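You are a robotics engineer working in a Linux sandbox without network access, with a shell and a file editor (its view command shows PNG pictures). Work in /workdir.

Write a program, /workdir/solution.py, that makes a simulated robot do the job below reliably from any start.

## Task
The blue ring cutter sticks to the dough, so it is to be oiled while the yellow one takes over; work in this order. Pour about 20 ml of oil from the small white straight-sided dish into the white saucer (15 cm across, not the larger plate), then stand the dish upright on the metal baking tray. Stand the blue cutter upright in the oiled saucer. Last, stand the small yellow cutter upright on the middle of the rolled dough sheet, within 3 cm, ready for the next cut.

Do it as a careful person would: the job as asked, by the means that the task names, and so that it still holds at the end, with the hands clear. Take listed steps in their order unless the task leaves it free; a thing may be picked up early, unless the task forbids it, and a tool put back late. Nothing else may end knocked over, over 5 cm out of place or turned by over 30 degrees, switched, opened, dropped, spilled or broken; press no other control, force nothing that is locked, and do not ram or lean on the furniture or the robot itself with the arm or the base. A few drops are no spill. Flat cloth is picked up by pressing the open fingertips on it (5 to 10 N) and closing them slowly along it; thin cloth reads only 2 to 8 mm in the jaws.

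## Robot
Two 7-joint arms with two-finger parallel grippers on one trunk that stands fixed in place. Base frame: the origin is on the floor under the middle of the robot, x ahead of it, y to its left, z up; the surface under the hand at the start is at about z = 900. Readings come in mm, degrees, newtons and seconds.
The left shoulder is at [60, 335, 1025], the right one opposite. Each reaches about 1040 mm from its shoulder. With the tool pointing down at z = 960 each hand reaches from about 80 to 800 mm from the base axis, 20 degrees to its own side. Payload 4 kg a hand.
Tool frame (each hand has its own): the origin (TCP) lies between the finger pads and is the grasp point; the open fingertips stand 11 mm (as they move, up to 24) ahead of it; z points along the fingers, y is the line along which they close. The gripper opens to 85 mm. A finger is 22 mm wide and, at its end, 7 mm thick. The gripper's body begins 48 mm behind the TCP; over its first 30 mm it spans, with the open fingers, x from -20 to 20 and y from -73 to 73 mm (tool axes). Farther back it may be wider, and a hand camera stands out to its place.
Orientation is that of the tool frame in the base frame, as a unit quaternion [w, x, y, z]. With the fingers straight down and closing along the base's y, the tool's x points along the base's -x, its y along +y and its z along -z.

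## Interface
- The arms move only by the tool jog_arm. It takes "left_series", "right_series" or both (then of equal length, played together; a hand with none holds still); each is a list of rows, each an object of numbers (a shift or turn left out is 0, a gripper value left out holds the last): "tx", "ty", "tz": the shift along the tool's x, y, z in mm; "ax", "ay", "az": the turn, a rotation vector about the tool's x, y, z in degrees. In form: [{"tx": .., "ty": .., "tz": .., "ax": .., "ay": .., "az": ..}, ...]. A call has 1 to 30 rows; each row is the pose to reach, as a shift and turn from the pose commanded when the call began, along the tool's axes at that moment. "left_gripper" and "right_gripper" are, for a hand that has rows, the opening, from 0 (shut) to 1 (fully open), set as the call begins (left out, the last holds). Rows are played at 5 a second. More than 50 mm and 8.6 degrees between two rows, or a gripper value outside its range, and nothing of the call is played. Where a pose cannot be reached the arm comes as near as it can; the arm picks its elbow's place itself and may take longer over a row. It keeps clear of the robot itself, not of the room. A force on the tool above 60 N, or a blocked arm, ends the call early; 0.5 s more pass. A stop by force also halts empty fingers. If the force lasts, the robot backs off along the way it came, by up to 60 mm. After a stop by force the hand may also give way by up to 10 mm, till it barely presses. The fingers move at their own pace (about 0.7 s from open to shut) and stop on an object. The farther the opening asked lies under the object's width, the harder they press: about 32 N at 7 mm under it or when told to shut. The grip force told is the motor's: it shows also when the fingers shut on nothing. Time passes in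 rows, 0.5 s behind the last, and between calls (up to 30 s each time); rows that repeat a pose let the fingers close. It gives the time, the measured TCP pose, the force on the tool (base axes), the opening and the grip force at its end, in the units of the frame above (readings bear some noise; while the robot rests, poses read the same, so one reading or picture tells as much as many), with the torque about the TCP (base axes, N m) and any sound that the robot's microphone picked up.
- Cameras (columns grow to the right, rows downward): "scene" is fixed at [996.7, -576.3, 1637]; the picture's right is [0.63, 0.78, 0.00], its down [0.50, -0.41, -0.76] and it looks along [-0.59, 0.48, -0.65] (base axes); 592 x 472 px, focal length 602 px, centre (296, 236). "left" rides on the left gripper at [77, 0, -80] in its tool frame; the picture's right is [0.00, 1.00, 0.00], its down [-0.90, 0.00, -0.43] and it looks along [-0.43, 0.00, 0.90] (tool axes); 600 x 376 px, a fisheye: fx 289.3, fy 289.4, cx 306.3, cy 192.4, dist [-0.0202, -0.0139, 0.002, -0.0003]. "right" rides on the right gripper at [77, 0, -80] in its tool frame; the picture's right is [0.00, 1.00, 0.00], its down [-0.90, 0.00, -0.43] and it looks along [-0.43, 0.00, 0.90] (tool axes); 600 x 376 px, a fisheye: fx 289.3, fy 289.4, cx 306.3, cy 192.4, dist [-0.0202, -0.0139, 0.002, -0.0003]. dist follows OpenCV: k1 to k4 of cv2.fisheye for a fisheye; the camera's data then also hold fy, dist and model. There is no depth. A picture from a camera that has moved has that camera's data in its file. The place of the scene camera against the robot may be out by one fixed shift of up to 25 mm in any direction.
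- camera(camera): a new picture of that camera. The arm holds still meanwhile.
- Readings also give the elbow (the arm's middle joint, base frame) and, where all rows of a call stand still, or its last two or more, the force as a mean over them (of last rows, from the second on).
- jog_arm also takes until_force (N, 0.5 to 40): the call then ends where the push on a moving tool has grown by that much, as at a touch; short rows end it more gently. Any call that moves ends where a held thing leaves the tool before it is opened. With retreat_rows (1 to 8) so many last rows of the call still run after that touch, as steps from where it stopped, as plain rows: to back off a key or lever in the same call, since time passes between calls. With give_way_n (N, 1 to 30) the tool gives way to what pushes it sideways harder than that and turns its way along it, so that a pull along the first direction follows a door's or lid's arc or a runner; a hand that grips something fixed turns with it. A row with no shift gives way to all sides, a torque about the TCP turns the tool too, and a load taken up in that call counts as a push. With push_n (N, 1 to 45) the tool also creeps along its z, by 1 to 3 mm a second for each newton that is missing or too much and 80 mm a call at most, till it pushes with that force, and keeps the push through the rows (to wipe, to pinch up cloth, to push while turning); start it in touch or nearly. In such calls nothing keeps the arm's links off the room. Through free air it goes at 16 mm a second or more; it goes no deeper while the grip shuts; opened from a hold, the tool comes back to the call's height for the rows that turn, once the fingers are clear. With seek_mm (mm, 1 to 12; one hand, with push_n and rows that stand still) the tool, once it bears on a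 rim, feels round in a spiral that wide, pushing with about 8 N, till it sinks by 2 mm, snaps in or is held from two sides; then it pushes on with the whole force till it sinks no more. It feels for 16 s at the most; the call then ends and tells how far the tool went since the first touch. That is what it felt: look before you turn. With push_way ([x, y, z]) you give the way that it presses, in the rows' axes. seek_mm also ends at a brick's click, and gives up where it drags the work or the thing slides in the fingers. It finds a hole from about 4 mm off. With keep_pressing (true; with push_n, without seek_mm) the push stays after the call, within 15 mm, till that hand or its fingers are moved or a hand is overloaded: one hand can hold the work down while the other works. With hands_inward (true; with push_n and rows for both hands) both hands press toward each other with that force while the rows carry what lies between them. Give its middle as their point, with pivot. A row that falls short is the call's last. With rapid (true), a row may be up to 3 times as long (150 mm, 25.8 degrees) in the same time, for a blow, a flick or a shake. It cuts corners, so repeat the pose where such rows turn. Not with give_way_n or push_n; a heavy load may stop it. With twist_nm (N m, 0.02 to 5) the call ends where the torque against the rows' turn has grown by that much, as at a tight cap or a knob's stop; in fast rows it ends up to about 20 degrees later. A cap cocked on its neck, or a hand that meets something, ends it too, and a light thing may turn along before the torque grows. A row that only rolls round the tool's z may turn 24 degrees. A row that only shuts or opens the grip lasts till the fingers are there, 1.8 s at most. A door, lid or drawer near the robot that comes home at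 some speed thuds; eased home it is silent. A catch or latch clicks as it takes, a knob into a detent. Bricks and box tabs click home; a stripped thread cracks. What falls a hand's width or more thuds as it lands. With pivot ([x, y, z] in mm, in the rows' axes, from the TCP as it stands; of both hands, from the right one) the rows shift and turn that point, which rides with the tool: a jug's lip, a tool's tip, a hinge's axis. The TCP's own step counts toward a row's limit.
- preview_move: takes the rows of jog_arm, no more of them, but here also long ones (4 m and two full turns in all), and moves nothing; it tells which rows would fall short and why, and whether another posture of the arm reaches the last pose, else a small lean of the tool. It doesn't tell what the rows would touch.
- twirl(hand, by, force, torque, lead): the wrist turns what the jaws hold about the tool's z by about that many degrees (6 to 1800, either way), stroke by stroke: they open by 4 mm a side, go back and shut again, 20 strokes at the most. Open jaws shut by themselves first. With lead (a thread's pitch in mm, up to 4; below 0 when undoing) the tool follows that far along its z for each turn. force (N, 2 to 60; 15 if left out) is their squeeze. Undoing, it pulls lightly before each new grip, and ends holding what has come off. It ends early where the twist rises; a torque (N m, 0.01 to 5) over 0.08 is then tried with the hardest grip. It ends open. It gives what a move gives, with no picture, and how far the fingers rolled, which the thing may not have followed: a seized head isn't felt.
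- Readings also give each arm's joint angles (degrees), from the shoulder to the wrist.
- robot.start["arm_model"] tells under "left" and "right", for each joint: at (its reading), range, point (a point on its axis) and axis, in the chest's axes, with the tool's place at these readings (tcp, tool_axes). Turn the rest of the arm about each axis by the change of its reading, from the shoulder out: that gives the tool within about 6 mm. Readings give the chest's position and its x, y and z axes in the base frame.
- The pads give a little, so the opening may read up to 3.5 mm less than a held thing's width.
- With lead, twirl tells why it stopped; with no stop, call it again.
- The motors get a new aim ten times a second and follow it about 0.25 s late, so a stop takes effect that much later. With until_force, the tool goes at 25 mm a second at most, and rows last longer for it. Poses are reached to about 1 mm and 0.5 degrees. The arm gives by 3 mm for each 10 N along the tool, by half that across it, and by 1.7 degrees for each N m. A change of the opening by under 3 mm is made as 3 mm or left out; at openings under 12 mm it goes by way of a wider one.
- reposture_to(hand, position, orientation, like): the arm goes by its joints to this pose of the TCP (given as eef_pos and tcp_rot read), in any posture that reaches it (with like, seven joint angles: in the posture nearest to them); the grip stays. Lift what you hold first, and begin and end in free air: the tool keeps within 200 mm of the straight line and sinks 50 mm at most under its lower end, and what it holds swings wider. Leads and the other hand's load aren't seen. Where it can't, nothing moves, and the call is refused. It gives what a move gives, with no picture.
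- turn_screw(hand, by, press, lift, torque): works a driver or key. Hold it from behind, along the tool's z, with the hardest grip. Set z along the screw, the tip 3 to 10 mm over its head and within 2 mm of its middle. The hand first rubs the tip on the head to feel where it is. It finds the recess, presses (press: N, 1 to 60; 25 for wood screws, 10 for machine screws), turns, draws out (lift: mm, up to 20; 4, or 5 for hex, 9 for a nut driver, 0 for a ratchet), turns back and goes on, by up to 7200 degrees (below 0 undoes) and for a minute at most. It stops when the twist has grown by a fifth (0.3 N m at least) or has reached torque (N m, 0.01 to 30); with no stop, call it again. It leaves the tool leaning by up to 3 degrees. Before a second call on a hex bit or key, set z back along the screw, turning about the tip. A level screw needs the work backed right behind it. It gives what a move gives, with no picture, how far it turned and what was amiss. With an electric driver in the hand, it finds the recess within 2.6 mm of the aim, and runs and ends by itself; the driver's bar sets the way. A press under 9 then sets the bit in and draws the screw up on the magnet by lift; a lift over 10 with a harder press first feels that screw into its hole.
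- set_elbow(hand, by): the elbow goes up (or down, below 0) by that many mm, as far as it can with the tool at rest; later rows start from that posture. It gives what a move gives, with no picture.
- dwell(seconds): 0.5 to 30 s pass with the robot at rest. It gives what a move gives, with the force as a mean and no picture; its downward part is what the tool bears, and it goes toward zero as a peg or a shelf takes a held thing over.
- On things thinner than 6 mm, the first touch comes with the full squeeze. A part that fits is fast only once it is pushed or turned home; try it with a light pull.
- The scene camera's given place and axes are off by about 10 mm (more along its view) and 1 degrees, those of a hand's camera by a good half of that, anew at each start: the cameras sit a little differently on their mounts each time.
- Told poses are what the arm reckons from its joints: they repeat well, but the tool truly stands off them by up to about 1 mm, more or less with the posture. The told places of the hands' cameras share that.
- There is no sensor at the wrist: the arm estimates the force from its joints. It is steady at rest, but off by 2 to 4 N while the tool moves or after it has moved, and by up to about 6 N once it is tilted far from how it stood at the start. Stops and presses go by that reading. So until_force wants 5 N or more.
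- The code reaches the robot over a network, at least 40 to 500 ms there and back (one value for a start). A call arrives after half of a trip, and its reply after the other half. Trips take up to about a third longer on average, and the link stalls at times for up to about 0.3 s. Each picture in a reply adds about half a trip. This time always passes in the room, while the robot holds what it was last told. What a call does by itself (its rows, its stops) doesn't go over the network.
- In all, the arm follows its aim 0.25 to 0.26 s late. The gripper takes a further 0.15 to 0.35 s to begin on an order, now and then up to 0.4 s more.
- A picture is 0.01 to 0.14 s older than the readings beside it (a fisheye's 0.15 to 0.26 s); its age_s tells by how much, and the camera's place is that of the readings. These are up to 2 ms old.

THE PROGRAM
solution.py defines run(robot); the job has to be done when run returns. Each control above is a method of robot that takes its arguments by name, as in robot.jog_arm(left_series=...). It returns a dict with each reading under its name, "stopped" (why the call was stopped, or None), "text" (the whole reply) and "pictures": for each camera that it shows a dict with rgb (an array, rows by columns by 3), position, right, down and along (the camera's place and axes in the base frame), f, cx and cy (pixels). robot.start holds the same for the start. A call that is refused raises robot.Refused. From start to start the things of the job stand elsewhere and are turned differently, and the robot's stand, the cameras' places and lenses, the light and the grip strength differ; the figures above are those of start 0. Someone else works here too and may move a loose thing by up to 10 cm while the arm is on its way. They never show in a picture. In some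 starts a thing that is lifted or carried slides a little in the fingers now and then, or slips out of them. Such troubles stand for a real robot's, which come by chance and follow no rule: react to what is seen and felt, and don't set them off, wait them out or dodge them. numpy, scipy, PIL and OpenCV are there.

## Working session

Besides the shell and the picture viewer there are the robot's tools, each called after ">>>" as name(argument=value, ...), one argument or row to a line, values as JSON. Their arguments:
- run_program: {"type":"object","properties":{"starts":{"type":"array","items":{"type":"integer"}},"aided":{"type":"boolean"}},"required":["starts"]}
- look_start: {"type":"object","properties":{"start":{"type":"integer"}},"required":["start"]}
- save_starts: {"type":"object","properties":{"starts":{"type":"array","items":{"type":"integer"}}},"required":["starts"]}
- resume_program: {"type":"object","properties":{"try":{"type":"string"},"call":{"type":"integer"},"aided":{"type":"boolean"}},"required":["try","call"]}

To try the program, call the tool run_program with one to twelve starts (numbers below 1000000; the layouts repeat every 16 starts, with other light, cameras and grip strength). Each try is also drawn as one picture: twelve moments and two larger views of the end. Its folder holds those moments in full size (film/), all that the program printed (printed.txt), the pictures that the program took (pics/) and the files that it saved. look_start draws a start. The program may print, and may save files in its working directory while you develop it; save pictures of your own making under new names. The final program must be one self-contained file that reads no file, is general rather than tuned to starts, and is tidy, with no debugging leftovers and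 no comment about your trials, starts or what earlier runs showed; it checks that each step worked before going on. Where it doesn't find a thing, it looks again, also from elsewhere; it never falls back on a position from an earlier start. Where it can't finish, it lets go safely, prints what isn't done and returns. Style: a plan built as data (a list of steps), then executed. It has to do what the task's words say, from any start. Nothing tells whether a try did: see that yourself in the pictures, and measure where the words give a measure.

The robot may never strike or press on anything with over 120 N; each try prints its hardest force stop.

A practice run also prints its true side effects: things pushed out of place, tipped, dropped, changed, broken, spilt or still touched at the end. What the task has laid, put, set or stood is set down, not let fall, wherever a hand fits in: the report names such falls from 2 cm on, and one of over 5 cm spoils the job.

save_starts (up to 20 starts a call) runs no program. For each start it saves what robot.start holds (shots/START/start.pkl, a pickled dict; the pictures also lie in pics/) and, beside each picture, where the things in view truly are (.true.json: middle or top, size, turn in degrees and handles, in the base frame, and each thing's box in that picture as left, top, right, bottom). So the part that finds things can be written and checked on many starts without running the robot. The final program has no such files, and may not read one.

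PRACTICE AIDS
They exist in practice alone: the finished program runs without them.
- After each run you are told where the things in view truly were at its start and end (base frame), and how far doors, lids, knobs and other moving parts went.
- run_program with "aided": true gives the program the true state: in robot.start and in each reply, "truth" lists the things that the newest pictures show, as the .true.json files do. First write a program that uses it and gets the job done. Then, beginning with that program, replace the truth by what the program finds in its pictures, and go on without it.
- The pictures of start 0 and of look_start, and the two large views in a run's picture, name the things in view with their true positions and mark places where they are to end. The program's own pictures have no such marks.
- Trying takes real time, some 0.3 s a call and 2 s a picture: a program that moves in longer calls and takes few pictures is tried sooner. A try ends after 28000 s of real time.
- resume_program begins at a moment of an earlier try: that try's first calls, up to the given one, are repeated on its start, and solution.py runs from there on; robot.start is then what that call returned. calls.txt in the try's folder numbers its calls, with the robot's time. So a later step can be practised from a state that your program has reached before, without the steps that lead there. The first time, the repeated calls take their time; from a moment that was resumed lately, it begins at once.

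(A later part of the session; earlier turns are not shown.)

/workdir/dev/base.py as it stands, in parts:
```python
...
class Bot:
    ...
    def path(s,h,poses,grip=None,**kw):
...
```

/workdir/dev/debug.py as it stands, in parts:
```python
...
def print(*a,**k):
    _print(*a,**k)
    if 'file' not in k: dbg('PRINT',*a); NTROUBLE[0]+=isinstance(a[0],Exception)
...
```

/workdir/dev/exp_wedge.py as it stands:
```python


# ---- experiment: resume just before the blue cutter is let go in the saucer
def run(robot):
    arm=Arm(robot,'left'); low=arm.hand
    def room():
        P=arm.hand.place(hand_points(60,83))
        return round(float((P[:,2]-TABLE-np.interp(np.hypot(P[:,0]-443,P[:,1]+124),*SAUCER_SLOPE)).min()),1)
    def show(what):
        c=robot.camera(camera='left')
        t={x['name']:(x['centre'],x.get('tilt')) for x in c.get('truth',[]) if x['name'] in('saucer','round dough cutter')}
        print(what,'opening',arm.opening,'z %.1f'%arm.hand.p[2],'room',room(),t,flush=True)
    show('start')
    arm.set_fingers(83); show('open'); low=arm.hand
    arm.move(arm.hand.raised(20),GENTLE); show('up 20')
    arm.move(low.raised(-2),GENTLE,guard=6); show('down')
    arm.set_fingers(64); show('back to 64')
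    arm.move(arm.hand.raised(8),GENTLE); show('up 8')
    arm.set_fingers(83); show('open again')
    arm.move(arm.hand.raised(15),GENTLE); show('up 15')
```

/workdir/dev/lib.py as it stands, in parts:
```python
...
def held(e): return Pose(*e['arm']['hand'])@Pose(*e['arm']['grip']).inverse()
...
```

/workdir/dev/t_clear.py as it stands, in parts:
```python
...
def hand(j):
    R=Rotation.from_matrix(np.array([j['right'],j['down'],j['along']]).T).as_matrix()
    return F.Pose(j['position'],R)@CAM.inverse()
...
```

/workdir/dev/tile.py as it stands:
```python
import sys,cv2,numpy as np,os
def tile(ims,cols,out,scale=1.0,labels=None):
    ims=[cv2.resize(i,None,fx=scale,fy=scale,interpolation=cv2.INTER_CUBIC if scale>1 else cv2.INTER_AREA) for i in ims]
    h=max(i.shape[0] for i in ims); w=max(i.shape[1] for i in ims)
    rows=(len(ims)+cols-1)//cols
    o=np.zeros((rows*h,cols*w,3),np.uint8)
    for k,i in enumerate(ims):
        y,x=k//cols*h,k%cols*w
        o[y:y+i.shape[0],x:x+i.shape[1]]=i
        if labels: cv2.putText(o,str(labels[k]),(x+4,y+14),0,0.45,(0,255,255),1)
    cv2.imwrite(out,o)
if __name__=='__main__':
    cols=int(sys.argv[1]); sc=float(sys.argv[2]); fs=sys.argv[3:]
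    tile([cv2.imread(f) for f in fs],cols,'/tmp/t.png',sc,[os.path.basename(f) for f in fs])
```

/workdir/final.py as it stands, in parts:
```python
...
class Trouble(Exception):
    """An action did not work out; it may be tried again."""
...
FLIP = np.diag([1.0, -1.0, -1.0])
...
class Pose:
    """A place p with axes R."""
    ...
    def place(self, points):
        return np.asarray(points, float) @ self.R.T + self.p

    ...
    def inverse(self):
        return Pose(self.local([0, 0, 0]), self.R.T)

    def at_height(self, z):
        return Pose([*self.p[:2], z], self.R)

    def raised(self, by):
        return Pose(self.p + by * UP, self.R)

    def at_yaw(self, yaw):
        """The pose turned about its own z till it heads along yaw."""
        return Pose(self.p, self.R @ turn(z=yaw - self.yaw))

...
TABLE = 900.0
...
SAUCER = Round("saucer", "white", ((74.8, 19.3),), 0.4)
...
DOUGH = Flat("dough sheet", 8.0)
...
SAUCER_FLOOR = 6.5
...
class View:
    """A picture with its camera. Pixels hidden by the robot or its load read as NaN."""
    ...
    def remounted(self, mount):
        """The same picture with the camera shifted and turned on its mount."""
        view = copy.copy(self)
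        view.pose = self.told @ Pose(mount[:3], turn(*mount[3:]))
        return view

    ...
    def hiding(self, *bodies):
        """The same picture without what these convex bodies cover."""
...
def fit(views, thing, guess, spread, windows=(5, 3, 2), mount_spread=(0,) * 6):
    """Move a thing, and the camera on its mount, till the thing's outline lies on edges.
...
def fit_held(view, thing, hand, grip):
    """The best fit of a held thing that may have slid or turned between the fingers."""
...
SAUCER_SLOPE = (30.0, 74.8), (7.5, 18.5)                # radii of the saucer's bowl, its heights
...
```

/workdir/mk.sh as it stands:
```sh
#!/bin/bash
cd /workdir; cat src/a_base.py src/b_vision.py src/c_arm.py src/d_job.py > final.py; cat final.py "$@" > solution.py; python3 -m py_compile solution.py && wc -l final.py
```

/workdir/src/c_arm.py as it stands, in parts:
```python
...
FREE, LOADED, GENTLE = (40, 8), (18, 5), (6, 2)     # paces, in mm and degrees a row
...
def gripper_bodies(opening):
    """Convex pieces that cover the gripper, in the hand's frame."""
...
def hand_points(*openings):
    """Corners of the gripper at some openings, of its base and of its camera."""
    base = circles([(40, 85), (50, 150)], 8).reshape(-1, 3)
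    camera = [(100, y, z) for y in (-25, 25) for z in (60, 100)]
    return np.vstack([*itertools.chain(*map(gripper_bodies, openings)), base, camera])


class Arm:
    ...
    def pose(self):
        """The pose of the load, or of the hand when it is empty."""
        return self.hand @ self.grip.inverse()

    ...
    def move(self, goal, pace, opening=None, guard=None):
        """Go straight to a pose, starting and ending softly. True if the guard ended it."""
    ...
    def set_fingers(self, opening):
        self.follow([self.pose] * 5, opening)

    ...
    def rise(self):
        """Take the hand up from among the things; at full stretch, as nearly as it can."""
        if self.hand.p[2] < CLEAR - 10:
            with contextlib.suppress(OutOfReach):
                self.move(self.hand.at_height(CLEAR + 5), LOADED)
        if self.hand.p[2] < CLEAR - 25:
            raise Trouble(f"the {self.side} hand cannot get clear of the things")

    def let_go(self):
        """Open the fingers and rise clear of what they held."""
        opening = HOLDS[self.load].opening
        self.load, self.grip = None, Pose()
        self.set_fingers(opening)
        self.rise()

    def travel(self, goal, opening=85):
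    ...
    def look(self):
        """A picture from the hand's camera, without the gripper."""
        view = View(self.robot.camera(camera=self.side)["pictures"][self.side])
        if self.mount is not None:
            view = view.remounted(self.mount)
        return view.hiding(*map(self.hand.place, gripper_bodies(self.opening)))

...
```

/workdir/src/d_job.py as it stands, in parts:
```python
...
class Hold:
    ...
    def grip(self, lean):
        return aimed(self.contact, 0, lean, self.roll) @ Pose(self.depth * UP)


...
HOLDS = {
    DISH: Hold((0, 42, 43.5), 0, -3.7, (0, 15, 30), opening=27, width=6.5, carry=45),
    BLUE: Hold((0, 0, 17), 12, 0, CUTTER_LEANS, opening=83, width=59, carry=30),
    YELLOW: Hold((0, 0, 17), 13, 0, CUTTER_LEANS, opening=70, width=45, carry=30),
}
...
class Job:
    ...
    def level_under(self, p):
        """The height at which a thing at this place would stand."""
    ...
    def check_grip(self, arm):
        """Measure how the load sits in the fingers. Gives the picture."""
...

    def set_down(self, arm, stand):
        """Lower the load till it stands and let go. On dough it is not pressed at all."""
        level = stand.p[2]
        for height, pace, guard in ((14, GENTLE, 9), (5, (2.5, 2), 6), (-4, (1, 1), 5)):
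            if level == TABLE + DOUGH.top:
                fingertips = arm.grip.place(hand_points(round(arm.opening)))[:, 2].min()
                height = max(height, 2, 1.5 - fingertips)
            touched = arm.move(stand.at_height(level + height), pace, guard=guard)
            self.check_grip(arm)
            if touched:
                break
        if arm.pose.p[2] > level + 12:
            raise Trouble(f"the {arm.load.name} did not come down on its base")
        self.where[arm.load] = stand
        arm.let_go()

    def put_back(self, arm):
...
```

```bash
cd /workdir && python3 - <<'E'
import sys; sys.path.insert(0,'dev'); from sub import sub
sub('dev/exp_wedge.py',("show('up 20')\n","show('up 20')\n    if Z[-1]<920: return\n"),("def run(robot):\n","Z=[]\ndef run(robot):\n"),("        print(what,","        Z.append(t['saucer'][0][2]); print(what,"),("    show('start')\n",""))
E
cat final_049.py dev/exp_wedge.py > solution.py
```

```text
(no output)
```

>>> resume_program(
  try="049_start5017",
  call=101,
  aided=true,
)

```text
start 5017: the program ran to its end; ended at 269 s after 14 calls; force stops 0; side effects: none; picture: runs/052_start5017/film.png
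truly, at the start (base frame, mm): oil dish middle [582.0, 86.0, 923.0], turned -9.0 degrees; saucer middle [443.0, -124.0, 910.0], turned -85.0 degrees; baking tray middle [505.0, 370.0, 909.0], turned -90.0 degrees; round dough cutter middle [752.0, -32.0, 925.0], turned -83.0 degrees; small dough cutter middle [602.0, -417.0, 917.0], turned -87.0 degrees; dough sheet middle [839.0, -66.0, 904.0]
truly, at the end (base frame, mm): oil dish middle [506.0, 376.0, 927.0], turned 30.0 degrees; saucer middle [441.0, -124.0, 910.0], turned -85.0 degrees; baking tray middle [505.0, 370.0, 909.0], turned -90.0 degrees; round dough cutter middle [440.0, -124.0, 923.0], turned -64.0 degrees; small dough cutter middle [602.0, -417.0, 917.0], turned -87.0 degrees; dough sheet middle [839.0, -66.0, 904.0]; dough scrap middle [702.0, -145.0, 904.0]; dough round middle [724.0, -104.0, 906.0]; dough round middle [734.0, -164.0, 905.0]; large dough cutter middle [710.0, -650.0, 917.0], turned -40.0 degrees
open opening 84.7 z 925.4 room -5.1 {'saucer': ([441.0, -124.0, 914.0], 0), 'round dough cutter': ([440.0, -125.0, 927.0], 0)}
up 20 opening 84.7 z 945.1 room 14.5 {'saucer': ([441.0, -125.0, 934.0], 0), 'round dough cutter': ([440.0, -125.0, 947.0], 0)}
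down opening 84.7 z 923.8 room -6.7 {'saucer': ([441.0, -124.0, 912.0], 1), 'round dough cutter': ([440.0, -125.0, 926.0], 1)}
back to 64 opening 64.4 z 926.9 room -3.7 {'saucer': ([441.0, -124.0, 910.0], 0), 'round dough cutter': ([440.0, -124.0, 923.0], 0)}
up 8 opening 64.4 z 932.3 room 1.8 {'saucer': ([441.0, -124.0, 910.0], 0), 'round dough cutter': ([440.0, -124.0, 923.0], 0)}
open again opening 83.2 z 932.4 room 1.9 {'saucer': ([441.0, -124.0, 910.0], 0), 'round dough cutter': ([440.0, -124.0, 923.0], 0)}
up 15 opening 83.2 z 947.5 room 17.1 {'saucer': ([441.0, -124.0, 910.0], 0), 'round dough cutter': ([440.0, -124.0, 923.0], 0)}
```

```bash
cd /workdir && python3 - <<'E'
import sys; sys.path.insert(0,'dev'); from sub import sub
sub('src/c_arm.py',('''        """Open the fingers and rise clear of what they held."""
        opening = HOLDS[self.load].opening
        self.load, self.grip = None, Pose()
        self.set_fingers(opening)
        self.rise()
''','''        opening = HOLDS[self.load].opening
        self.load, self.grip = None, Pose()
        self.set_fingers(opening)
'''))
sub('src/d_job.py',('''    def set_down(self, arm, stand):
        """Lower the load till it stands and let go. On dough it is not pressed at all."""
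        level = stand.p[2]
        for height, pace, guard in ((14, GENTLE, 9), (5, (2.5, 2), 6), (-4, (1, 1), 5)):
            if level == TABLE + DOUGH.top:
                fingertips = arm.grip.place(hand_points(round(arm.opening)))[:, 2].min()
                height = max(height, 2, 1.5 - fingertips)
            touched = arm.move(stand.at_height(level + height), pace, guard=guard)
            self.check_grip(arm)
            if touched:
                break
        if arm.pose.p[2] > level + 12:
            raise Trouble(f"the {arm.load.name} did not come down on its base")
        self.where[arm.load] = stand
        arm.let_go()
''','''    def finger_room(self, arm, stand):
        """How far the fingers, shut or opened, are over the ground with the load at a pose."""
        openings = round(arm.opening), HOLDS[arm.load].opening
        points = (stand @ arm.grip).place(hand_points(*openings))
        ground = self.level_under(stand.p)
        if ground == TABLE + SAUCER_FLOOR:
            radii = np.linalg.norm((points - self.where[SAUCER].p)[:, :2], axis=1)
            ground = TABLE + np.interp(radii, *SAUCER_SLOPE)
        return (points[:, 2] - ground).min()

    def set_down(self, arm, stand):
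        """Lower the load and leave it. The fingers touch nothing, and dough is not pressed."""
        level = stand.p[2]
        for height, pace, guard in ((14, GENTLE, 9), (5, (2.5, 2), 6), (-4, (1, 1), 5)):
            lowest = 1.5 - self.finger_room(arm, stand)
            if level == TABLE + DOUGH.top:
                lowest = max(lowest, 2)
            touched = arm.move(stand.raised(max(height, lowest)), pace, guard=guard)
            self.check_grip(arm)
            if touched:
                break
        if arm.pose.p[2] > level + max(12, lowest + 4):
            raise Trouble(f"the {arm.load.name} did not come down on its base")
        self.leave(arm, stand)

    def leave(self, arm, stand):
        """Let go and rise. If the load comes along, lower it again and draw the fingers in."""
        thing = arm.load
        self.where[thing] = stand
        arm.let_go()
        arm.move(arm.hand.raised(15), GENTLE)
        found = fit_held(arm.look(), thing, arm.hand, stand.inverse() @ arm.hand)
        lift = found.pose.p[2] - stand.p[2]
        if found.support > 0.7 and lift > 10:
            print(f"the {thing.name} has come along with the open fingers and is lowered again")
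            arm.move(arm.hand.raised(-lift), GENTLE, guard=6)
            arm.set_fingers(HOLDS[thing].width + 5)
        arm.rise()
'''))
E
./mk.sh; awk 'length>100' solution.py; cat > dev/t_leave.py <<'E'
import sys,glob,json,time,numpy as np,cv2
sys.path.insert(0,'.')
import final as F
from scipy.spatial.transform import Rotation
tool=np.array([[0,1,0],[-0.9026,0,-0.4305],[-0.4305,0,0.9026]]).T
CAM=F.Pose(F.CAMERA,F.FLIP@tool)
def load(p,opening):
    j=json.load(open(p[:-4]+'.json')); j['rgb']=cv2.imread(p)[...,::-1]; v=F.View(j); h=v.told@CAM.inverse()
    return v,h
# the mount, from the calibration pictures of the same start
ps=sorted(glob.glob('runs/052_start5017/pics/*left.png')); ps=[p for p in ps if '/000' not in p][1:5]
views=[(lambda v,h:v.hiding(*map(h.place,F.gripper_bodies(85))))(*load(p,85)) for p in ps]
j=F.fit(views,F.SAUCER,F.Pose([443,-124,900]),spread=(15,15,0,0,0),windows=(28,14,7,4,2,2),mount_spread=(5,5,7,.6,.6,.6)); print(j.support,j.mount.round(1))
for d,n in (('050',3),('051',7),('052',7)):
    for p in sorted(glob.glob(f'runs/{d}_start5017/pics/*left.png'))[-n:]:
        v,h=load(p,83); v=v.remounted(j.mount).hiding(*map(h.place,F.gripper_bodies(83)))
        stand=F.Pose([443,-124,906.5]).at_yaw(h.yaw); t=time.time()
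        f=F.fit_held(v,F.BLUE,h,stand.inverse()@h)
        print(p[5:8],p[-12:],'hand z %.1f'%h.p[2],'support %.2f lift %.1f'%(f.support,f.pose.p[2]-906.5),'%.1fs'%(time.time()-t))
E
python3 dev/t_leave.py
```

```text
1571 final.py
0.5255813953488372 [-0.   0.1  0.6  0.  -0.2  0. ]
050 135_left.png hand z 924.9 support 1.00 lift -0.1 0.0s
050 138_left.png hand z 928.9 support 1.00 lift 4.0 0.0s
050 142_left.png hand z 943.9 support 1.00 lift 18.9 1.5s
051 133_left.png hand z 926.5 support 1.00 lift -3.9 0.0s
051 135_left.png hand z 945.6 support 1.00 lift -3.9 0.0s
051 137_left.png hand z 925.8 support 1.00 lift -4.1 0.0s
051 140_left.png hand z 927.0 support 1.00 lift -4.0 0.0s
051 142_left.png hand z 932.8 support 1.00 lift -3.7 0.0s
051 144_left.png hand z 932.7 support 1.00 lift -3.8 0.0s
051 146_left.png hand z 947.4 support 1.00 lift -3.9 0.0s
052 132_left.png hand z 924.8 support 1.00 lift -0.1 0.0s
052 134_left.png hand z 944.9 support 1.00 lift 19.8 1.5s
052 136_left.png hand z 923.6 support 0.99 lift -1.4 0.0s
052 139_left.png hand z 926.8 support 0.99 lift -4.0 0.0s
052 141_left.png hand z 932.4 support 1.00 lift -3.7 0.0s
052 143_left.png hand z 932.4 support 1.00 lift -3.7 0.0s
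052 145_left.png hand z 947.1 support 1.00 lift -4.0 0.0s
```

```bash
cd /workdir && ./mk.sh && cmp final.py solution.py && diff final_049.py solution.py; python3 - <<'E'
import sys,glob,cv2
sys.path.insert(0,'dev')
from tile import tile
ims=[];lab=[]
for s in range(5012,5024):
    f=sorted(glob.glob(f'runs/049_start{s}/film/*.png'))[-1]
    ims.append(cv2.imread(f)[90:,60:580]); lab.append(s)
tile(ims,4,'/tmp/end.png',0.9,lab)
E
```

```text
1571 final.py
811d810
<         """Open the fingers and rise clear of what they held."""
815d813
<         self.rise()
1335a1334,1343
>     def finger_room(self, arm, stand):
>         """How far the fingers, shut or opened, are over the ground with the load at a pose."""
>         openings = round(arm.opening), HOLDS[arm.load].opening
>         points = (stand @ arm.grip).place(hand_points(*openings))
>         ground = self.level_under(stand.p)
>         if ground == TABLE + SAUCER_FLOOR:
>             radii = np.linalg.norm((points - self.where[SAUCER].p)[:, :2], axis=1)
>             ground = TABLE + np.interp(radii, *SAUCER_SLOPE)
>         return (points[:, 2] - ground).min()
> 
1337c1345
<         """Lower the load till it stands and let go. On dough it is not pressed at all."""
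---
>         """Lower the load and leave it. The fingers touch nothing, and dough is not pressed."""
1339a1348
>             lowest = 1.5 - self.finger_room(arm, stand)
1341,1343c1350,1351
<                 fingertips = arm.grip.place(hand_points(round(arm.opening)))[:, 2].min()
<                 height = max(height, 2, 1.5 - fingertips)
<             touched = arm.move(stand.at_height(level + height), pace, guard=guard)
---
>                 lowest = max(lowest, 2)
>             touched = arm.move(stand.raised(max(height, lowest)), pace, guard=guard)
1347c1355
<         if arm.pose.p[2] > level + 12:
---
>         if arm.pose.p[2] > level + max(12, lowest + 4):
1349c1357,1362
<         self.where[arm.load] = stand
---
>         self.leave(arm, stand)
> 
>     def leave(self, arm, stand):
>         """Let go and rise. If the load comes along, lower it again and draw the fingers in."""
>         thing = arm.load
>         self.where[thing] = stand
1350a1364,1371
>         arm.move(arm.hand.raised(15), GENTLE)
>         found = fit_held(arm.look(), thing, arm.hand, stand.inverse() @ arm.hand)
>         lift = found.pose.p[2] - stand.p[2]
>         if found.support > 0.7 and lift > 10:
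>             print(f"the {thing.name} has come along with the open fingers and is lowered again")
>             arm.move(arm.hand.raised(-lift), GENTLE, guard=6)
>             arm.set_fingers(HOLDS[thing].width + 5)
>         arm.rise()
```

View /tmp/end.png

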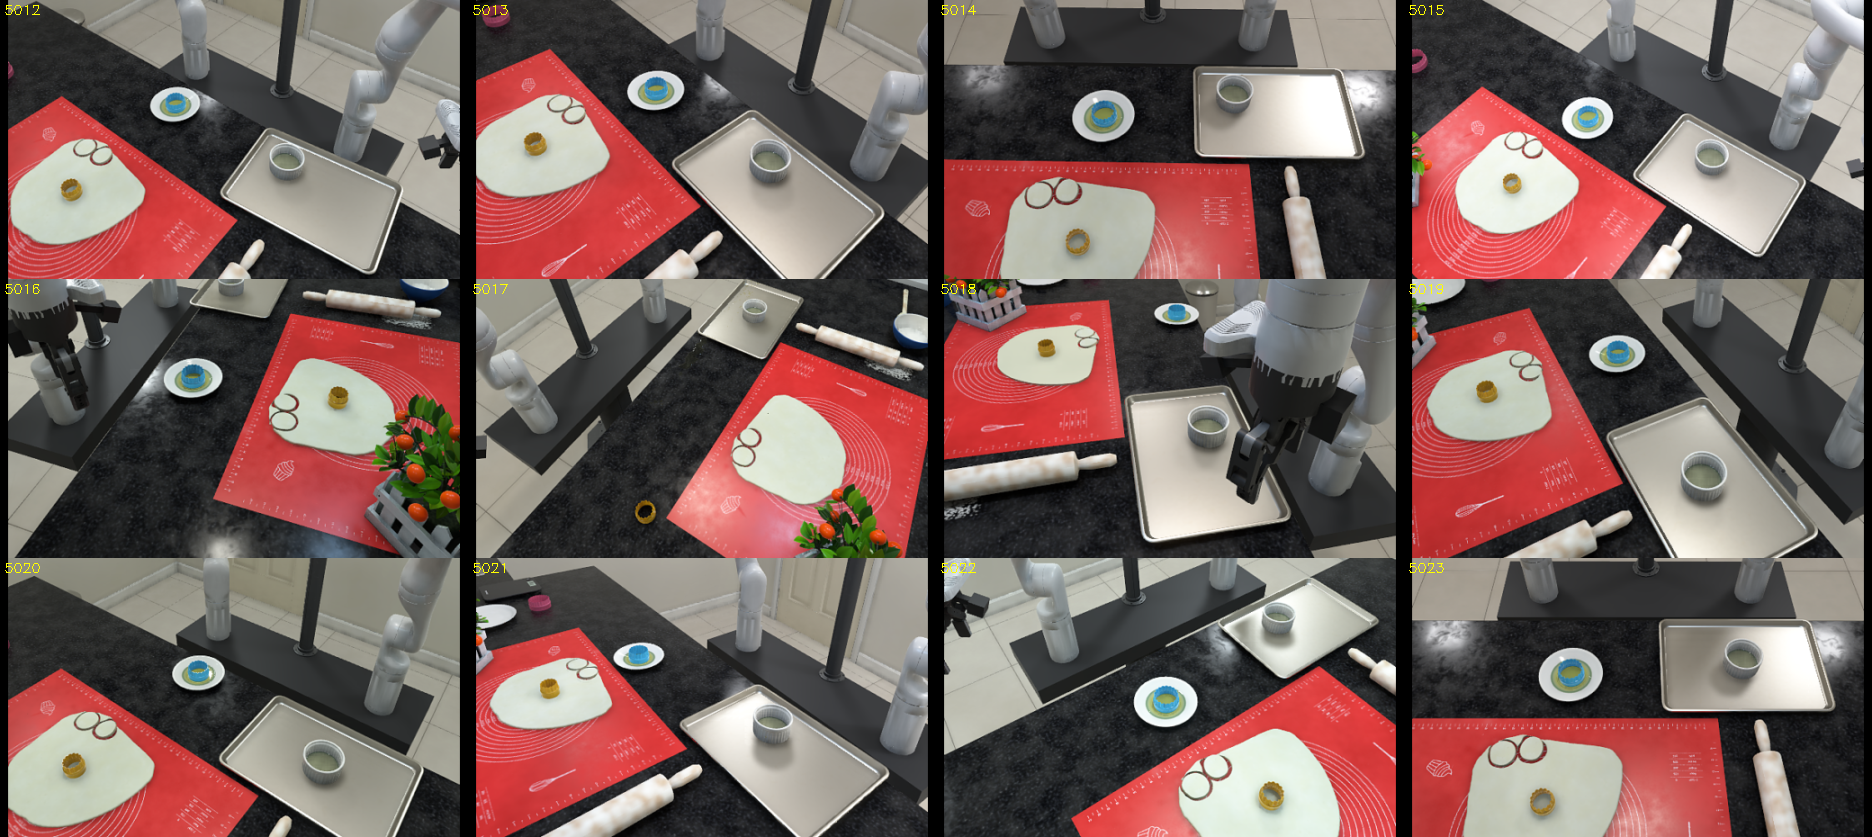

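>>> run_program(
  starts=[6006,6007,6008,6009,6010,6011,6012,6013,6014,6015,6016,6017],
  aided=false,
)

```text
start 6006: the program ran to its end; ended at 283 s after 137 calls; force stops 0; side effects: none; picture: runs/053_start6006/film.png
truly, at the start (base frame, mm): oil dish middle [518.0, 61.0, 923.0], turned -83.0 degrees; saucer middle [481.0, -93.0, 910.0], turned -89.0 degrees; baking tray middle [455.0, 320.0, 909.0], turned -90.0 degrees; round dough cutter middle [702.0, -82.0, 925.0], turned -83.0 degrees; small dough cutter middle [331.0, -379.0, 917.0], turned 13.0 degrees; dough sheet middle [789.0, -116.0, 904.0]; dough round middle [674.0, -154.0, 906.0]; dough scrap middle [652.0, -195.0, 904.0]; dough round middle [684.0, -214.0, 905.0]
truly, at the end (base frame, mm): oil dish middle [419.0, 229.0, 927.0], turned -22.0 degrees; saucer middle [481.0, -93.0, 910.0], turned -89.0 degrees; baking tray middle [455.0, 320.0, 909.0], turned -90.0 degrees; round dough cutter middle [480.0, -93.0, 923.0], turned -76.0 degrees; small dough cutter middle [795.0, -113.0, 925.0], turned -80.0 degrees; dough sheet middle [789.0, -116.0, 904.0]; large dough cutter middle [660.0, -700.0, 917.0], turned -40.0 degrees
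truly, parts that move: top left chest drawer slides from 0 (shut) to 475 (open) mm: 0 at the start, 0 to 0 on the way, 0 at the end; right table cupboard door turns from 0 (shut) to 108 (open) degrees: 0 at the start, 0 to 0 on the way, 0 at the end
the saucer holds 19.6 ml of oil
the oil dish stands 98 mm from the baking tray's middle, tilted by 1 degrees
the blue cutter stands 0 mm from the saucer's middle, tilted by 1 degrees
the yellow cutter stands 1 mm from the dough sheet's middle, tilted by 0 degrees

start 6007: the program ran to its end; ended at 341 s after 147 calls; force stops 0; side effects: none; picture: runs/053_start6007/film.png
truly, at the start (base frame, mm): oil dish middle [459.0, 12.0, 923.0], turned 89.0 degrees; saucer middle [457.0, -142.0, 910.0], turned 91.0 degrees; baking tray middle [405.0, 270.0, 909.0], turned -90.0 degrees; round dough cutter middle [652.0, -132.0, 925.0], turned -83.0 degrees; small dough cutter middle [473.0, -291.0, 917.0], turned -109.0 degrees; dough sheet middle [739.0, -166.0, 904.0]; dough scrap middle [602.0, -245.0, 904.0]; dough round middle [624.0, -204.0, 906.0]; dough round middle [634.0, -264.0, 905.0]
truly, at the end (base frame, mm): oil dish middle [370.0, 224.0, 927.0], turned 121.0 degrees; saucer middle [457.0, -142.0, 910.0], turned 91.0 degrees; baking tray middle [405.0, 270.0, 909.0], turned -90.0 degrees; round dough cutter middle [455.0, -141.0, 923.0], turned -76.0 degrees; small dough cutter middle [743.0, -162.0, 925.0], turned -12.0 degrees; dough sheet middle [739.0, -166.0, 904.0]; large dough cutter middle [610.0, -750.0, 917.0], turned -40.0 degrees; top left chest drawer middle [498.0, 525.0, 780.0], slid to 0.0 (shut 0.0, open 475.0)
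truly, parts that move: top left chest drawer slides from 0 (shut) to 475 (open) mm: 0 at the start, 0 to 0 on the way, 0 at the end
the saucer holds 20.0 ml of oil
the oil dish stands 54 mm from the baking tray's middle, tilted by 2 degrees
the blue cutter stands 3 mm from the saucer's middle, tilted by 2 degrees
the yellow cutter is not between the fingers
the yellow cutter stands 0 mm from the dough sheet's middle, tilted by 1 degrees

start 6008: the program ran to its end; ended at 288 s after 140 calls; force stops 0; side effects: none; picture: runs/053_start6008/film.png
truly, at the start (base frame, mm): oil dish middle [480.0, -23.0, 923.0], turned 65.0 degrees; saucer middle [431.0, -249.0, 910.0], turned 134.0 degrees; baking tray middle [411.0, 271.0, 909.0], turned 89.0 degrees; round dough cutter middle [702.0, -182.0, 925.0], turned -83.0 degrees; small dough cutter middle [497.0, -608.0, 917.0], turned -56.0 degrees; dough sheet middle [789.0, -216.0, 904.0]
truly, at the end (base frame, mm): oil dish middle [375.0, 224.0, 927.0], turned 101.0 degrees; saucer middle [431.0, -249.0, 910.0], turned 134.0 degrees; baking tray middle [411.0, 271.0, 909.0], turned 89.0 degrees; round dough cutter middle [432.0, -251.0, 923.0], turned -24.0 degrees; small dough cutter middle [792.0, -212.0, 925.0], turned -44.0 degrees; dough sheet middle [789.0, -216.0, 904.0]; large dough cutter middle [660.0, -800.0, 917.0], turned -40.0 degrees
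truly, parts that move: left table cupboard door turns from 0 (shut) to 108 (open) degrees: 0 at the start, 0 to 0 on the way, 0 at the end
the saucer holds 19.5 ml of oil
the oil dish stands 59 mm from the baking tray's middle, tilted by 1 degrees
the blue cutter stands 2 mm from the saucer's middle, tilted by 1 degrees
the yellow cutter stands 2 mm from the dough sheet's middle, tilted by 0 degrees

start 6009: the program ran to its end; ended at 316 s after 148 calls; force stops 0; side effects: none; picture: runs/053_start6009/film.png
truly, at the start (base frame, mm): oil dish middle [582.0, 86.0, 923.0], turned -9.0 degrees; saucer middle [443.0, -124.0, 910.0], turned -85.0 degrees; baking tray middle [505.0, 370.0, 909.0], turned -90.0 degrees; round dough cutter middle [752.0, -32.0, 925.0], turned -83.0 degrees; small dough cutter middle [602.0, -417.0, 917.0], turned -87.0 degrees; dough sheet middle [839.0, -66.0, 904.0]; dough round middle [724.0, -104.0, 906.0]; dough scrap middle [702.0, -145.0, 904.0]
truly, at the end (base frame, mm): oil dish middle [507.0, 370.0, 927.0], turned 20.0 degrees; saucer middle [443.0, -124.0, 910.0], turned -85.0 degrees; baking tray middle [505.0, 370.0, 909.0], turned -90.0 degrees; round dough cutter middle [442.0, -123.0, 923.0], turned -129.0 degrees; small dough cutter middle [840.0, -58.0, 925.0], turned -79.0 degrees; dough sheet middle [839.0, -66.0, 904.0]; large dough cutter middle [710.0, -650.0, 917.0], turned -40.0 degrees
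truly, parts that move: top left chest drawer slides from 0 (shut) to 475 (open) mm: 0 at the start, 0 to 0 on the way, 0 at the end; second left chest drawer slides from 0 (shut) to 475 (open) mm: 0 at the start, 0 to 0 on the way, 0 at the end
the saucer holds 20.4 ml of oil
the oil dish stands 1 mm from the baking tray's middle, tilted by 1 degrees
the blue cutter stands 2 mm from the saucer's middle, tilted by 1 degrees
the yellow cutter stands 4 mm from the dough sheet's middle, tilted by 2 degrees

start 6010: the program ran to its end; ended at 287 s after 145 calls; force stops 0; side effects: none; picture: runs/053_start6010/film.png
truly, at the start (base frame, mm): oil dish middle [337.0, 34.0, 923.0], turned -5.0 degrees; saucer middle [330.0, -272.0, 910.0], turned 176.0 degrees; baking tray middle [405.0, 320.0, 909.0], turned -90.0 degrees; round dough cutter middle [652.0, -82.0, 925.0], turned -83.0 degrees; small dough cutter middle [465.0, -286.0, 917.0], turned 134.0 degrees; dough sheet middle [739.0, -116.0, 904.0]; dough round middle [624.0, -154.0, 906.0]
truly, at the end (base frame, mm): oil dish middle [370.0, 224.0, 927.0], turned 11.0 degrees; saucer middle [330.0, -272.0, 910.0], turned 176.0 degrees; baking tray middle [405.0, 320.0, 909.0], turned -90.0 degrees; round dough cutter middle [332.0, -273.0, 923.0], turned 35.0 degrees; small dough cutter middle [743.0, -115.0, 925.0], turned -170.0 degrees; dough sheet middle [739.0, -116.0, 904.0]; large dough cutter middle [610.0, -700.0, 917.0], turned -40.0 degrees; top left chest drawer middle [498.0, 575.0, 780.0], slid to 0.0 (shut 0.0, open 475.0)
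truly, parts that move: top left chest drawer slides from 0 (shut) to 475 (open) mm: 0 at the start, 0 to 0 on the way, 0 at the end; left table cupboard door turns from 0 (shut) to 108 (open) degrees: 0 at the start, 0 to 0 on the way, 0 at the end; right table cupboard door turns from 0 (shut) to 108 (open) degrees: 0 at the start, 0 to 0 on the way, 0 at the end
the saucer holds 20.9 ml of oil
the oil dish stands 103 mm from the baking tray's middle, tilted by 1 degrees
the blue cutter stands 2 mm from the saucer's middle, tilted by 2 degrees
the yellow cutter is not between the fingers
the yellow cutter stands 3 mm from the dough sheet's middle, tilted by 1 degrees

start 6011: the program ran to its end; ended at 342 s after 143 calls; force stops 0; side effects: none; picture: runs/053_start6011/film.png
truly, at the start (base frame, mm): oil dish middle [550.0, 27.0, 923.0], turned -95.0 degrees; saucer middle [500.0, -110.0, 910.0], turned -90.0 degrees; baking tray middle [505.0, 320.0, 909.0], turned -90.0 degrees; round dough cutter middle [752.0, -82.0, 925.0], turned -83.0 degrees; small dough cutter middle [442.0, -233.0, 917.0], turned 150.0 degrees; dough sheet middle [839.0, -116.0, 904.0]; dough scrap middle [702.0, -195.0, 904.0]; dough round middle [724.0, -154.0, 906.0]; dough round middle [734.0, -214.0, 905.0]
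truly, at the end (base frame, mm): oil dish middle [471.0, 229.0, 927.0], turned 1.0 degrees; saucer middle [500.0, -110.0, 910.0], turned -90.0 degrees; baking tray middle [505.0, 320.0, 909.0], turned -90.0 degrees; round dough cutter middle [501.0, -108.0, 923.0], turned -107.0 degrees; small dough cutter middle [842.0, -113.0, 925.0], turned -106.0 degrees; dough sheet middle [839.0, -116.0, 904.0]; large dough cutter middle [710.0, -700.0, 917.0], turned -40.0 degrees
truly, parts that move: top left chest drawer slides from 0 (shut) to 475 (open) mm: 0 at the start, 0 to 0 on the way, 0 at the end; left table cupboard door turns from 0 (shut) to 108 (open) degrees: 0 at the start, 0 to 0 on the way, 0 at the end; right table cupboard door turns from 0 (shut) to 108 (open) degrees: 0 at the start, 0 to 0 on the way, 0 at the end
the saucer holds 20.1 ml of oil
the oil dish stands 97 mm from the baking tray's middle, tilted by 0 degrees
the blue cutter stands 2 mm from the saucer's middle, tilted by 1 degrees
the yellow cutter stands 1 mm from the dough sheet's middle, tilted by 2 degrees

start 6012: the program ran to its end; ended at 302 s after 149 calls; force stops 0; side effects: none; picture: runs/053_start6012/film.png
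truly, at the start (base frame, mm): oil dish middle [540.0, 56.0, 923.0], turned 165.0 degrees; saucer middle [434.0, -100.0, 910.0], turned -98.0 degrees; baking tray middle [505.0, 320.0, 909.0], turned -90.0 degrees; round dough cutter middle [752.0, -82.0, 925.0], turned -83.0 degrees; small dough cutter middle [613.0, -125.0, 917.0], turned 86.0 degrees; dough sheet middle [839.0, -116.0, 904.0]
truly, at the end (base frame, mm): oil dish middle [507.0, 321.0, 927.0], turned -158.0 degrees; saucer middle [434.0, -100.0, 910.0], turned -98.0 degrees; baking tray middle [505.0, 320.0, 909.0], turned -90.0 degrees; round dough cutter middle [433.0, -99.0, 923.0], turned -111.0 degrees; small dough cutter middle [841.0, -110.0, 925.0], turned 121.0 degrees; dough sheet middle [839.0, -116.0, 904.0]; large dough cutter middle [710.0, -700.0, 917.0], turned -40.0 degrees
truly, parts that move: top left chest drawer slides from 0 (shut) to 475 (open) mm: 0 at the start, 0 to 0 on the way, 0 at the end; second left chest drawer slides from 0 (shut) to 475 (open) mm: 0 at the start, 0 to 0 on the way, 0 at the end
the saucer holds 19.8 ml of oil
the oil dish stands 5 mm from the baking tray's middle, tilted by 0 degrees
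the blue cutter stands 2 mm from the saucer's middle, tilted by 1 degrees
the yellow cutter stands 2 mm from the dough sheet's middle, tilted by 1 degrees

start 6013: the program ran to its end; ended at 332 s after 151 calls; force stops 0; side effects: none; picture: runs/053_start6013/film.png
truly, at the start (base frame, mm): oil dish middle [406.0, -94.0, 923.0], turned -167.0 degrees; saucer middle [571.0, -238.0, 910.0], turned -88.0 degrees; baking tray middle [489.0, 266.0, 909.0], turned 93.0 degrees; round dough cutter middle [752.0, -182.0, 925.0], turned -83.0 degrees; small dough cutter middle [405.0, -277.0, 917.0], turned -103.0 degrees; dough sheet middle [839.0, -216.0, 904.0]
truly, at the end (base frame, mm): oil dish middle [456.0, 216.0, 927.0], turned -83.0 degrees; saucer middle [571.0, -238.0, 910.0], turned -88.0 degrees; baking tray middle [489.0, 266.0, 909.0], turned 93.0 degrees; round dough cutter middle [571.0, -237.0, 923.0], turned -65.0 degrees; small dough cutter middle [840.0, -213.0, 925.0], turned 164.0 degrees; dough sheet middle [839.0, -216.0, 904.0]
truly, parts that move: top left chest drawer slides from 0 (shut) to 475 (open) mm: 0 at the start, 0 to 0 on the way, 0 at the end; left table cupboard door turns from 0 (shut) to 108 (open) degrees: 0 at the start, 0 to 0 on the way, 0 at the end
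the saucer holds 20.2 ml of oil
the oil dish stands 58 mm from the baking tray's middle, tilted by 2 degrees
the blue cutter stands 1 mm from the saucer's middle, tilted by 1 degrees
the yellow cutter is not between the fingers
the yellow cutter stands 4 mm from the dough sheet's middle, tilted by 1 degrees

start 6014: the program ran to its end; ended at 268 s after 141 calls; force stops 0; side effects: none; picture: runs/053_start6014/film.png
truly, at the start (base frame, mm): oil dish middle [432.0, -46.0, 923.0], turned 74.0 degrees; saucer middle [527.0, -247.0, 910.0], turned 90.0 degrees; baking tray middle [505.0, 220.0, 909.0], turned -90.0 degrees; round dough cutter middle [752.0, -182.0, 925.0], turned -83.0 degrees; small dough cutter middle [422.0, -505.0, 917.0], turned -114.0 degrees; dough sheet middle [839.0, -216.0, 904.0]; dough scrap middle [702.0, -295.0, 904.0]
truly, at the end (base frame, mm): oil dish middle [466.0, 174.0, 927.0], turned 107.0 degrees; saucer middle [527.0, -247.0, 910.0], turned 90.0 degrees; baking tray middle [505.0, 220.0, 909.0], turned -90.0 degrees; round dough cutter middle [527.0, -246.0, 923.0], turned -55.0 degrees; small dough cutter middle [839.0, -214.0, 925.0], turned -149.0 degrees; dough sheet middle [839.0, -216.0, 904.0]
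truly, parts that move: left table cupboard door turns from 0 (shut) to 108 (open) degrees: 0 at the start, 0 to 0 on the way, 0 at the end; top left chest drawer slides from 0 (shut) to 475 (open) mm: 0 at the start, 0 to 0 on the way, 0 at the end; right table cupboard door turns from 0 (shut) to 108 (open) degrees: 0 at the start, 0 to 0 on the way, 0 at the end
the saucer holds 19.9 ml of oil
the oil dish stands 59 mm from the baking tray's middle, tilted by 1 degrees
the blue cutter stands 1 mm from the saucer's middle, tilted by 1 degrees
the yellow cutter stands 4 mm from the dough sheet's middle, tilted by 1 degrees

start 6015: the program ran to its end; ended at 336 s after 148 calls; force stops 0; side effects: none; picture: runs/053_start6015/film.png
truly, at the start (base frame, mm): oil dish middle [448.0, -47.0, 923.0], turned -173.0 degrees; saucer middle [491.0, -185.0, 910.0], turned 91.0 degrees; baking tray middle [455.0, 220.0, 909.0], turned -90.0 degrees; round dough cutter middle [702.0, -182.0, 925.0], turned -83.0 degrees; small dough cutter middle [378.0, -462.0, 917.0], turned 175.0 degrees; dough sheet middle [789.0, -216.0, 904.0]; dough scrap middle [652.0, -295.0, 904.0]; dough round middle [684.0, -314.0, 905.0]; dough round middle [674.0, -254.0, 906.0]
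truly, at the end (base frame, mm): oil dish middle [453.0, 218.0, 927.0], turned -89.0 degrees; saucer middle [491.0, -185.0, 910.0], turned 91.0 degrees; baking tray middle [455.0, 220.0, 909.0], turned -90.0 degrees; round dough cutter middle [493.0, -184.0, 923.0], turned -79.0 degrees; small dough cutter middle [793.0, -210.0, 925.0], turned 166.0 degrees; dough sheet middle [789.0, -216.0, 904.0]; large dough cutter middle [660.0, -800.0, 917.0], turned -40.0 degrees
truly, parts that move: left table cupboard door turns from 0 (shut) to 108 (open) degrees: 0 at the start, 0 to 0 on the way, 0 at the end; top left chest drawer slides from 0 (shut) to 475 (open) mm: 0 at the start, 0 to 0 on the way, 0 at the end; second left chest drawer slides from 0 (shut) to 475 (open) mm: 0 at the start, 0 to 0 on the way, 0 at the end; right table cupboard door turns from 0 (shut) to 108 (open) degrees: 0 at the start, 0 to 0 on the way, 0 at the end
the saucer holds 19.4 ml of oil
the oil dish stands 7 mm from the baking tray's middle, tilted by 0 degrees
the blue cutter stands 2 mm from the saucer's middle, tilted by 1 degrees
the yellow cutter is not between the fingers
the yellow cutter stands 1 mm from the dough sheet's middle, tilted by 1 degrees

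start 6016: the program ran to its end; ended at 455 s after 198 calls; force stops 0; side effects: none; picture: runs/053_start6016/film.png
truly, at the start (base frame, mm): oil dish middle [386.0, 60.0, 923.0], turned -172.0 degrees; saucer middle [459.0, -92.0, 910.0], turned 2.0 degrees; baking tray middle [455.0, 320.0, 909.0], turned -90.0 degrees; round dough cutter middle [702.0, -82.0, 925.0], turned -83.0 degrees; small dough cutter middle [382.0, -464.0, 917.0], turned -57.0 degrees; dough sheet middle [789.0, -116.0, 904.0]; dough scrap middle [652.0, -195.0, 904.0]; dough round middle [684.0, -214.0, 905.0]; dough round middle [674.0, -154.0, 906.0]
truly, at the end (base frame, mm): oil dish middle [458.0, 325.0, 927.0], turned -129.0 degrees; saucer middle [459.0, -92.0, 910.0], turned 2.0 degrees; baking tray middle [455.0, 320.0, 909.0], turned -90.0 degrees; round dough cutter middle [458.0, -91.0, 923.0], turned -73.0 degrees; small dough cutter middle [793.0, -113.0, 925.0], turned -112.0 degrees; dough sheet middle [789.0, -115.0, 904.0]; large dough cutter middle [660.0, -700.0, 917.0], turned -40.0 degrees
truly, parts that move: top left chest drawer slides from 0 (shut) to 475 (open) mm: 0 at the start, 0 to 0 on the way, 0 at the end; left table cupboard door turns from 0 (shut) to 108 (open) degrees: 0 at the start, 0 to 0 on the way, 0 at the end; second left chest drawer slides from 0 (shut) to 475 (open) mm: 0 at the start, 0 to 0 on the way, 0 at the end
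the dish has slid too far in the fingers to be tilted
the saucer holds 19.6 ml of oil
the oil dish stands 8 mm from the baking tray's middle, tilted by 1 degrees
the blue cutter stands 1 mm from the saucer's middle, tilted by 1 degrees
the yellow cutter slipped in the fingers
the yellow cutter stands 1 mm from the dough sheet's middle, tilted by 0 degrees

start 6017: the program ran to its end; ended at 275 s after 138 calls; force stops 0; side effects: none; picture: runs/053_start6017/film.png
truly, at the start (base frame, mm): oil dish middle [451.0, 51.0, 923.0], turned -109.0 degrees; saucer middle [527.0, -96.0, 910.0], turned -91.0 degrees; baking tray middle [505.0, 320.0, 909.0], turned -90.0 degrees; round dough cutter middle [752.0, -82.0, 925.0], turned -83.0 degrees; small dough cutter middle [588.0, -433.0, 917.0], turned -120.0 degrees; dough sheet middle [839.0, -116.0, 904.0]; dough scrap middle [702.0, -195.0, 904.0]
truly, at the end (base frame, mm): oil dish middle [505.0, 319.0, 927.0], turned -71.0 degrees; saucer middle [527.0, -96.0, 910.0], turned -91.0 degrees; baking tray middle [505.0, 320.0, 909.0], turned -90.0 degrees; round dough cutter middle [527.0, -96.0, 923.0], turned -96.0 degrees; small dough cutter middle [843.0, -112.0, 925.0], turned -133.0 degrees; dough sheet middle [839.0, -116.0, 904.0]; large dough cutter middle [710.0, -700.0, 917.0], turned -40.0 degrees
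truly, parts that move: top left chest drawer slides from 0 (shut) to 475 (open) mm: 0 at the start, 0 to 0 on the way, 0 at the end; left table cupboard door turns from 0 (shut) to 108 (open) degrees: 0 at the start, 0 to 0 on the way, 0 at the end; second left chest drawer slides from 0 (shut) to 475 (open) mm: 0 at the start, 0 to 0 on the way, 0 at the end
the saucer holds 20.3 ml of oil
the oil dish stands 1 mm from the baking tray's middle, tilted by 0 degrees
the blue cutter stands 0 mm from the saucer's middle, tilted by 1 degrees
the yellow cutter stands 0 mm from the dough sheet's middle, tilted by 2 degrees
```

```bash
cd /workdir && cmp final.py solution.py && cmp solution.py runs/053_start6006/solution.py && cp solution.py final_053.py && rm -rf src_053 && cp -r src src_053; python3 dev/t_clear.py 053; python3 - <<'E'
import sys,glob,cv2,os,json,numpy as np
sys.path.insert(0,'dev')
from tile import tile
ims=[];lab=[]
for s in range(6006,6018):
    f=sorted(glob.glob(f'runs/053_start{s}/film/*.png'))[-1]
    ims.append(cv2.imread(f)[60:,60:580]); lab.append(s)
tile(ims,4,'/tmp/end.png',0.9,lab)
# the picture pair around each "not between the fingers", and the slip
for s in (6007,6010,6013,6015,6016):
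    ps=[p for p in sorted(glob.glob(f'runs/053_start{s}/pics/*.png')) if '/000' not in p][-24:]
    print(s,[(os.path.basename(p)[:5],int(json.load(open(p[:-4]+'.json'))['position'][2])) for p in ps])
E
```

```text
12
053_start6013 132_right.json tcp z 934.0 lean 20 clearance at 60/70/83: [3.5 4.4 6.1]
053_start6008 127_right.json tcp z 934.7 lean 10 clearance at 60/70/83: [3.9 4.8 6.5]
053_start6010 122_right.json tcp z 934.3 lean 20 clearance at 60/70/83: [4.  4.9 6.7]
053_start6012 140_right.json tcp z 934.5 lean 20 clearance at 60/70/83: [4.  4.9 6.6]
053_start6011 129_right.json tcp z 934.8 lean 20 clearance at 60/70/83: [4.4 5.4 7.1]
053_start6017 125_right.json tcp z 934.9 lean 20 clearance at 60/70/83: [4.5 5.5 7.2]
053_start6014 128_right.json tcp z 935.0 lean 20 clearance at 60/70/83: [4.6 5.6 7.3]
053_start6006 124_right.json tcp z 934.6 lean 10 clearance at 60/70/83: [4.8 5.8 7.7]
053_start6015 127_right.json tcp z 934.9 lean 10 clearance at 60/70/83: [5.1 6.2 8.1]
053_start6016 176_right.json tcp z 935.3 lean 10 clearance at 60/70/83: [5.6 6.7 8.6]
053_start6007 127_right.json tcp z 936.2 lean 0 clearance at 60/70/83: [ 7.5  8.7 10.7]
053_start6009 042_left.json tcp z 988.9 lean 4 clearance at 60/70/83: [57.7 58.5 59.9]
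...

6007 [('121_r', 1039), ('123_r', 1029), ('125_r', 1020), ('127_r', 1015), ('131_r', 1030), ('134_r', 1114), ('135_s', 1807), ('137_r', 1214), ('139_r', 1107), ('143_r', 1061), ('145_s', 1807), ('147_r', 1215), ('149_r', 1127), ('154_r', 1060), ('156_r', 1030), ('158_r', 1030), ('160_r', 1059), ('164_r', 1060), ('166_r', 1054), ('168_r', 1045), ('170_r', 1042), ('173_r', 1057), ('177_r', 1215), ('179_s', 1807)]
6010 [('118_r', 1050), ('120_r', 1041), ('122_r', 1035), ('126_r', 1050), ('129_r', 1115), ('130_s', 1654), ('132_r', 1215), ('134_r', 1106), ('138_r', 1060), ('140_s', 1654), ('142_r', 1214), ('144_r', 1107), ('146_r', 1106), ('150_r', 1061), ('152_r', 1030), ('154_r', 1030), ('156_r', 1060), ('159_r', 1061), ('161_r', 1052), ('163_r', 1043), ('165_r', 1040), ('168_r', 1055), ('172_r', 1214), ('174_s', 1654)]
6013 [('125_r', 1058), ('128_r', 1049), ('130_r', 1040), ('132_r', 1035), ('135_r', 1050), ('139_r', 1113), ('140_s', 1577), ('142_r', 1201), ('144_r', 1112), ('148_r', 1065), ('150_s', 1577), ('152_r', 1200), ('154_r', 1113), ('158_r', 1065), ('160_r', 1035), ('162_r', 1035), ('164_r', 1064), ('168_r', 1065), ('170_r', 1057), ('172_r', 1048), ('174_r', 1045), ('177_r', 1060), ('181_r', 1199), ('183_s', 1577)]
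6015 [('123_r', 1042), ('125_r', 1032), ('127_r', 1027), ('131_r', 1042), ('134_r', 1114), ('135_s', 1823), ('137_r', 1214), ('139_r', 1215), ('141_r', 1105), ('145_r', 1061), ('147_s', 1823), ('149_r', 1217), ('151_r', 1107), ('155_r', 1061), ('157_r', 1031), ('159_r', 1030), ('161_r', 1060), ('164_r', 1062), ('166_r', 1053), ('168_r', 1044), ('170_r', 1041), ('173_r', 1055), ('177_r', 1215), ('179_s', 1823)]
6016 [('176_r', 1027), ('179_r', 1042), ('183_r', 1115), ('184_s', 1705), ('186_r', 1214), ('188_r', 1112), ('191_r', 1066), ('194_r', 1035), ('196_r', 1035), ('198_r', 1065), ('203_s', 1705), ('205_r', 1214), ('207_r', 1112), ('210_r', 1066), ('212_r', 1036), ('215_r', 1035), ('217_r', 1065), ('219_r', 1065), ('221_r', 1055), ('223_r', 1044), ('225_r', 1042), ('229_r', 1057), ('232_r', 1214), ('234_s', 1705)]
```

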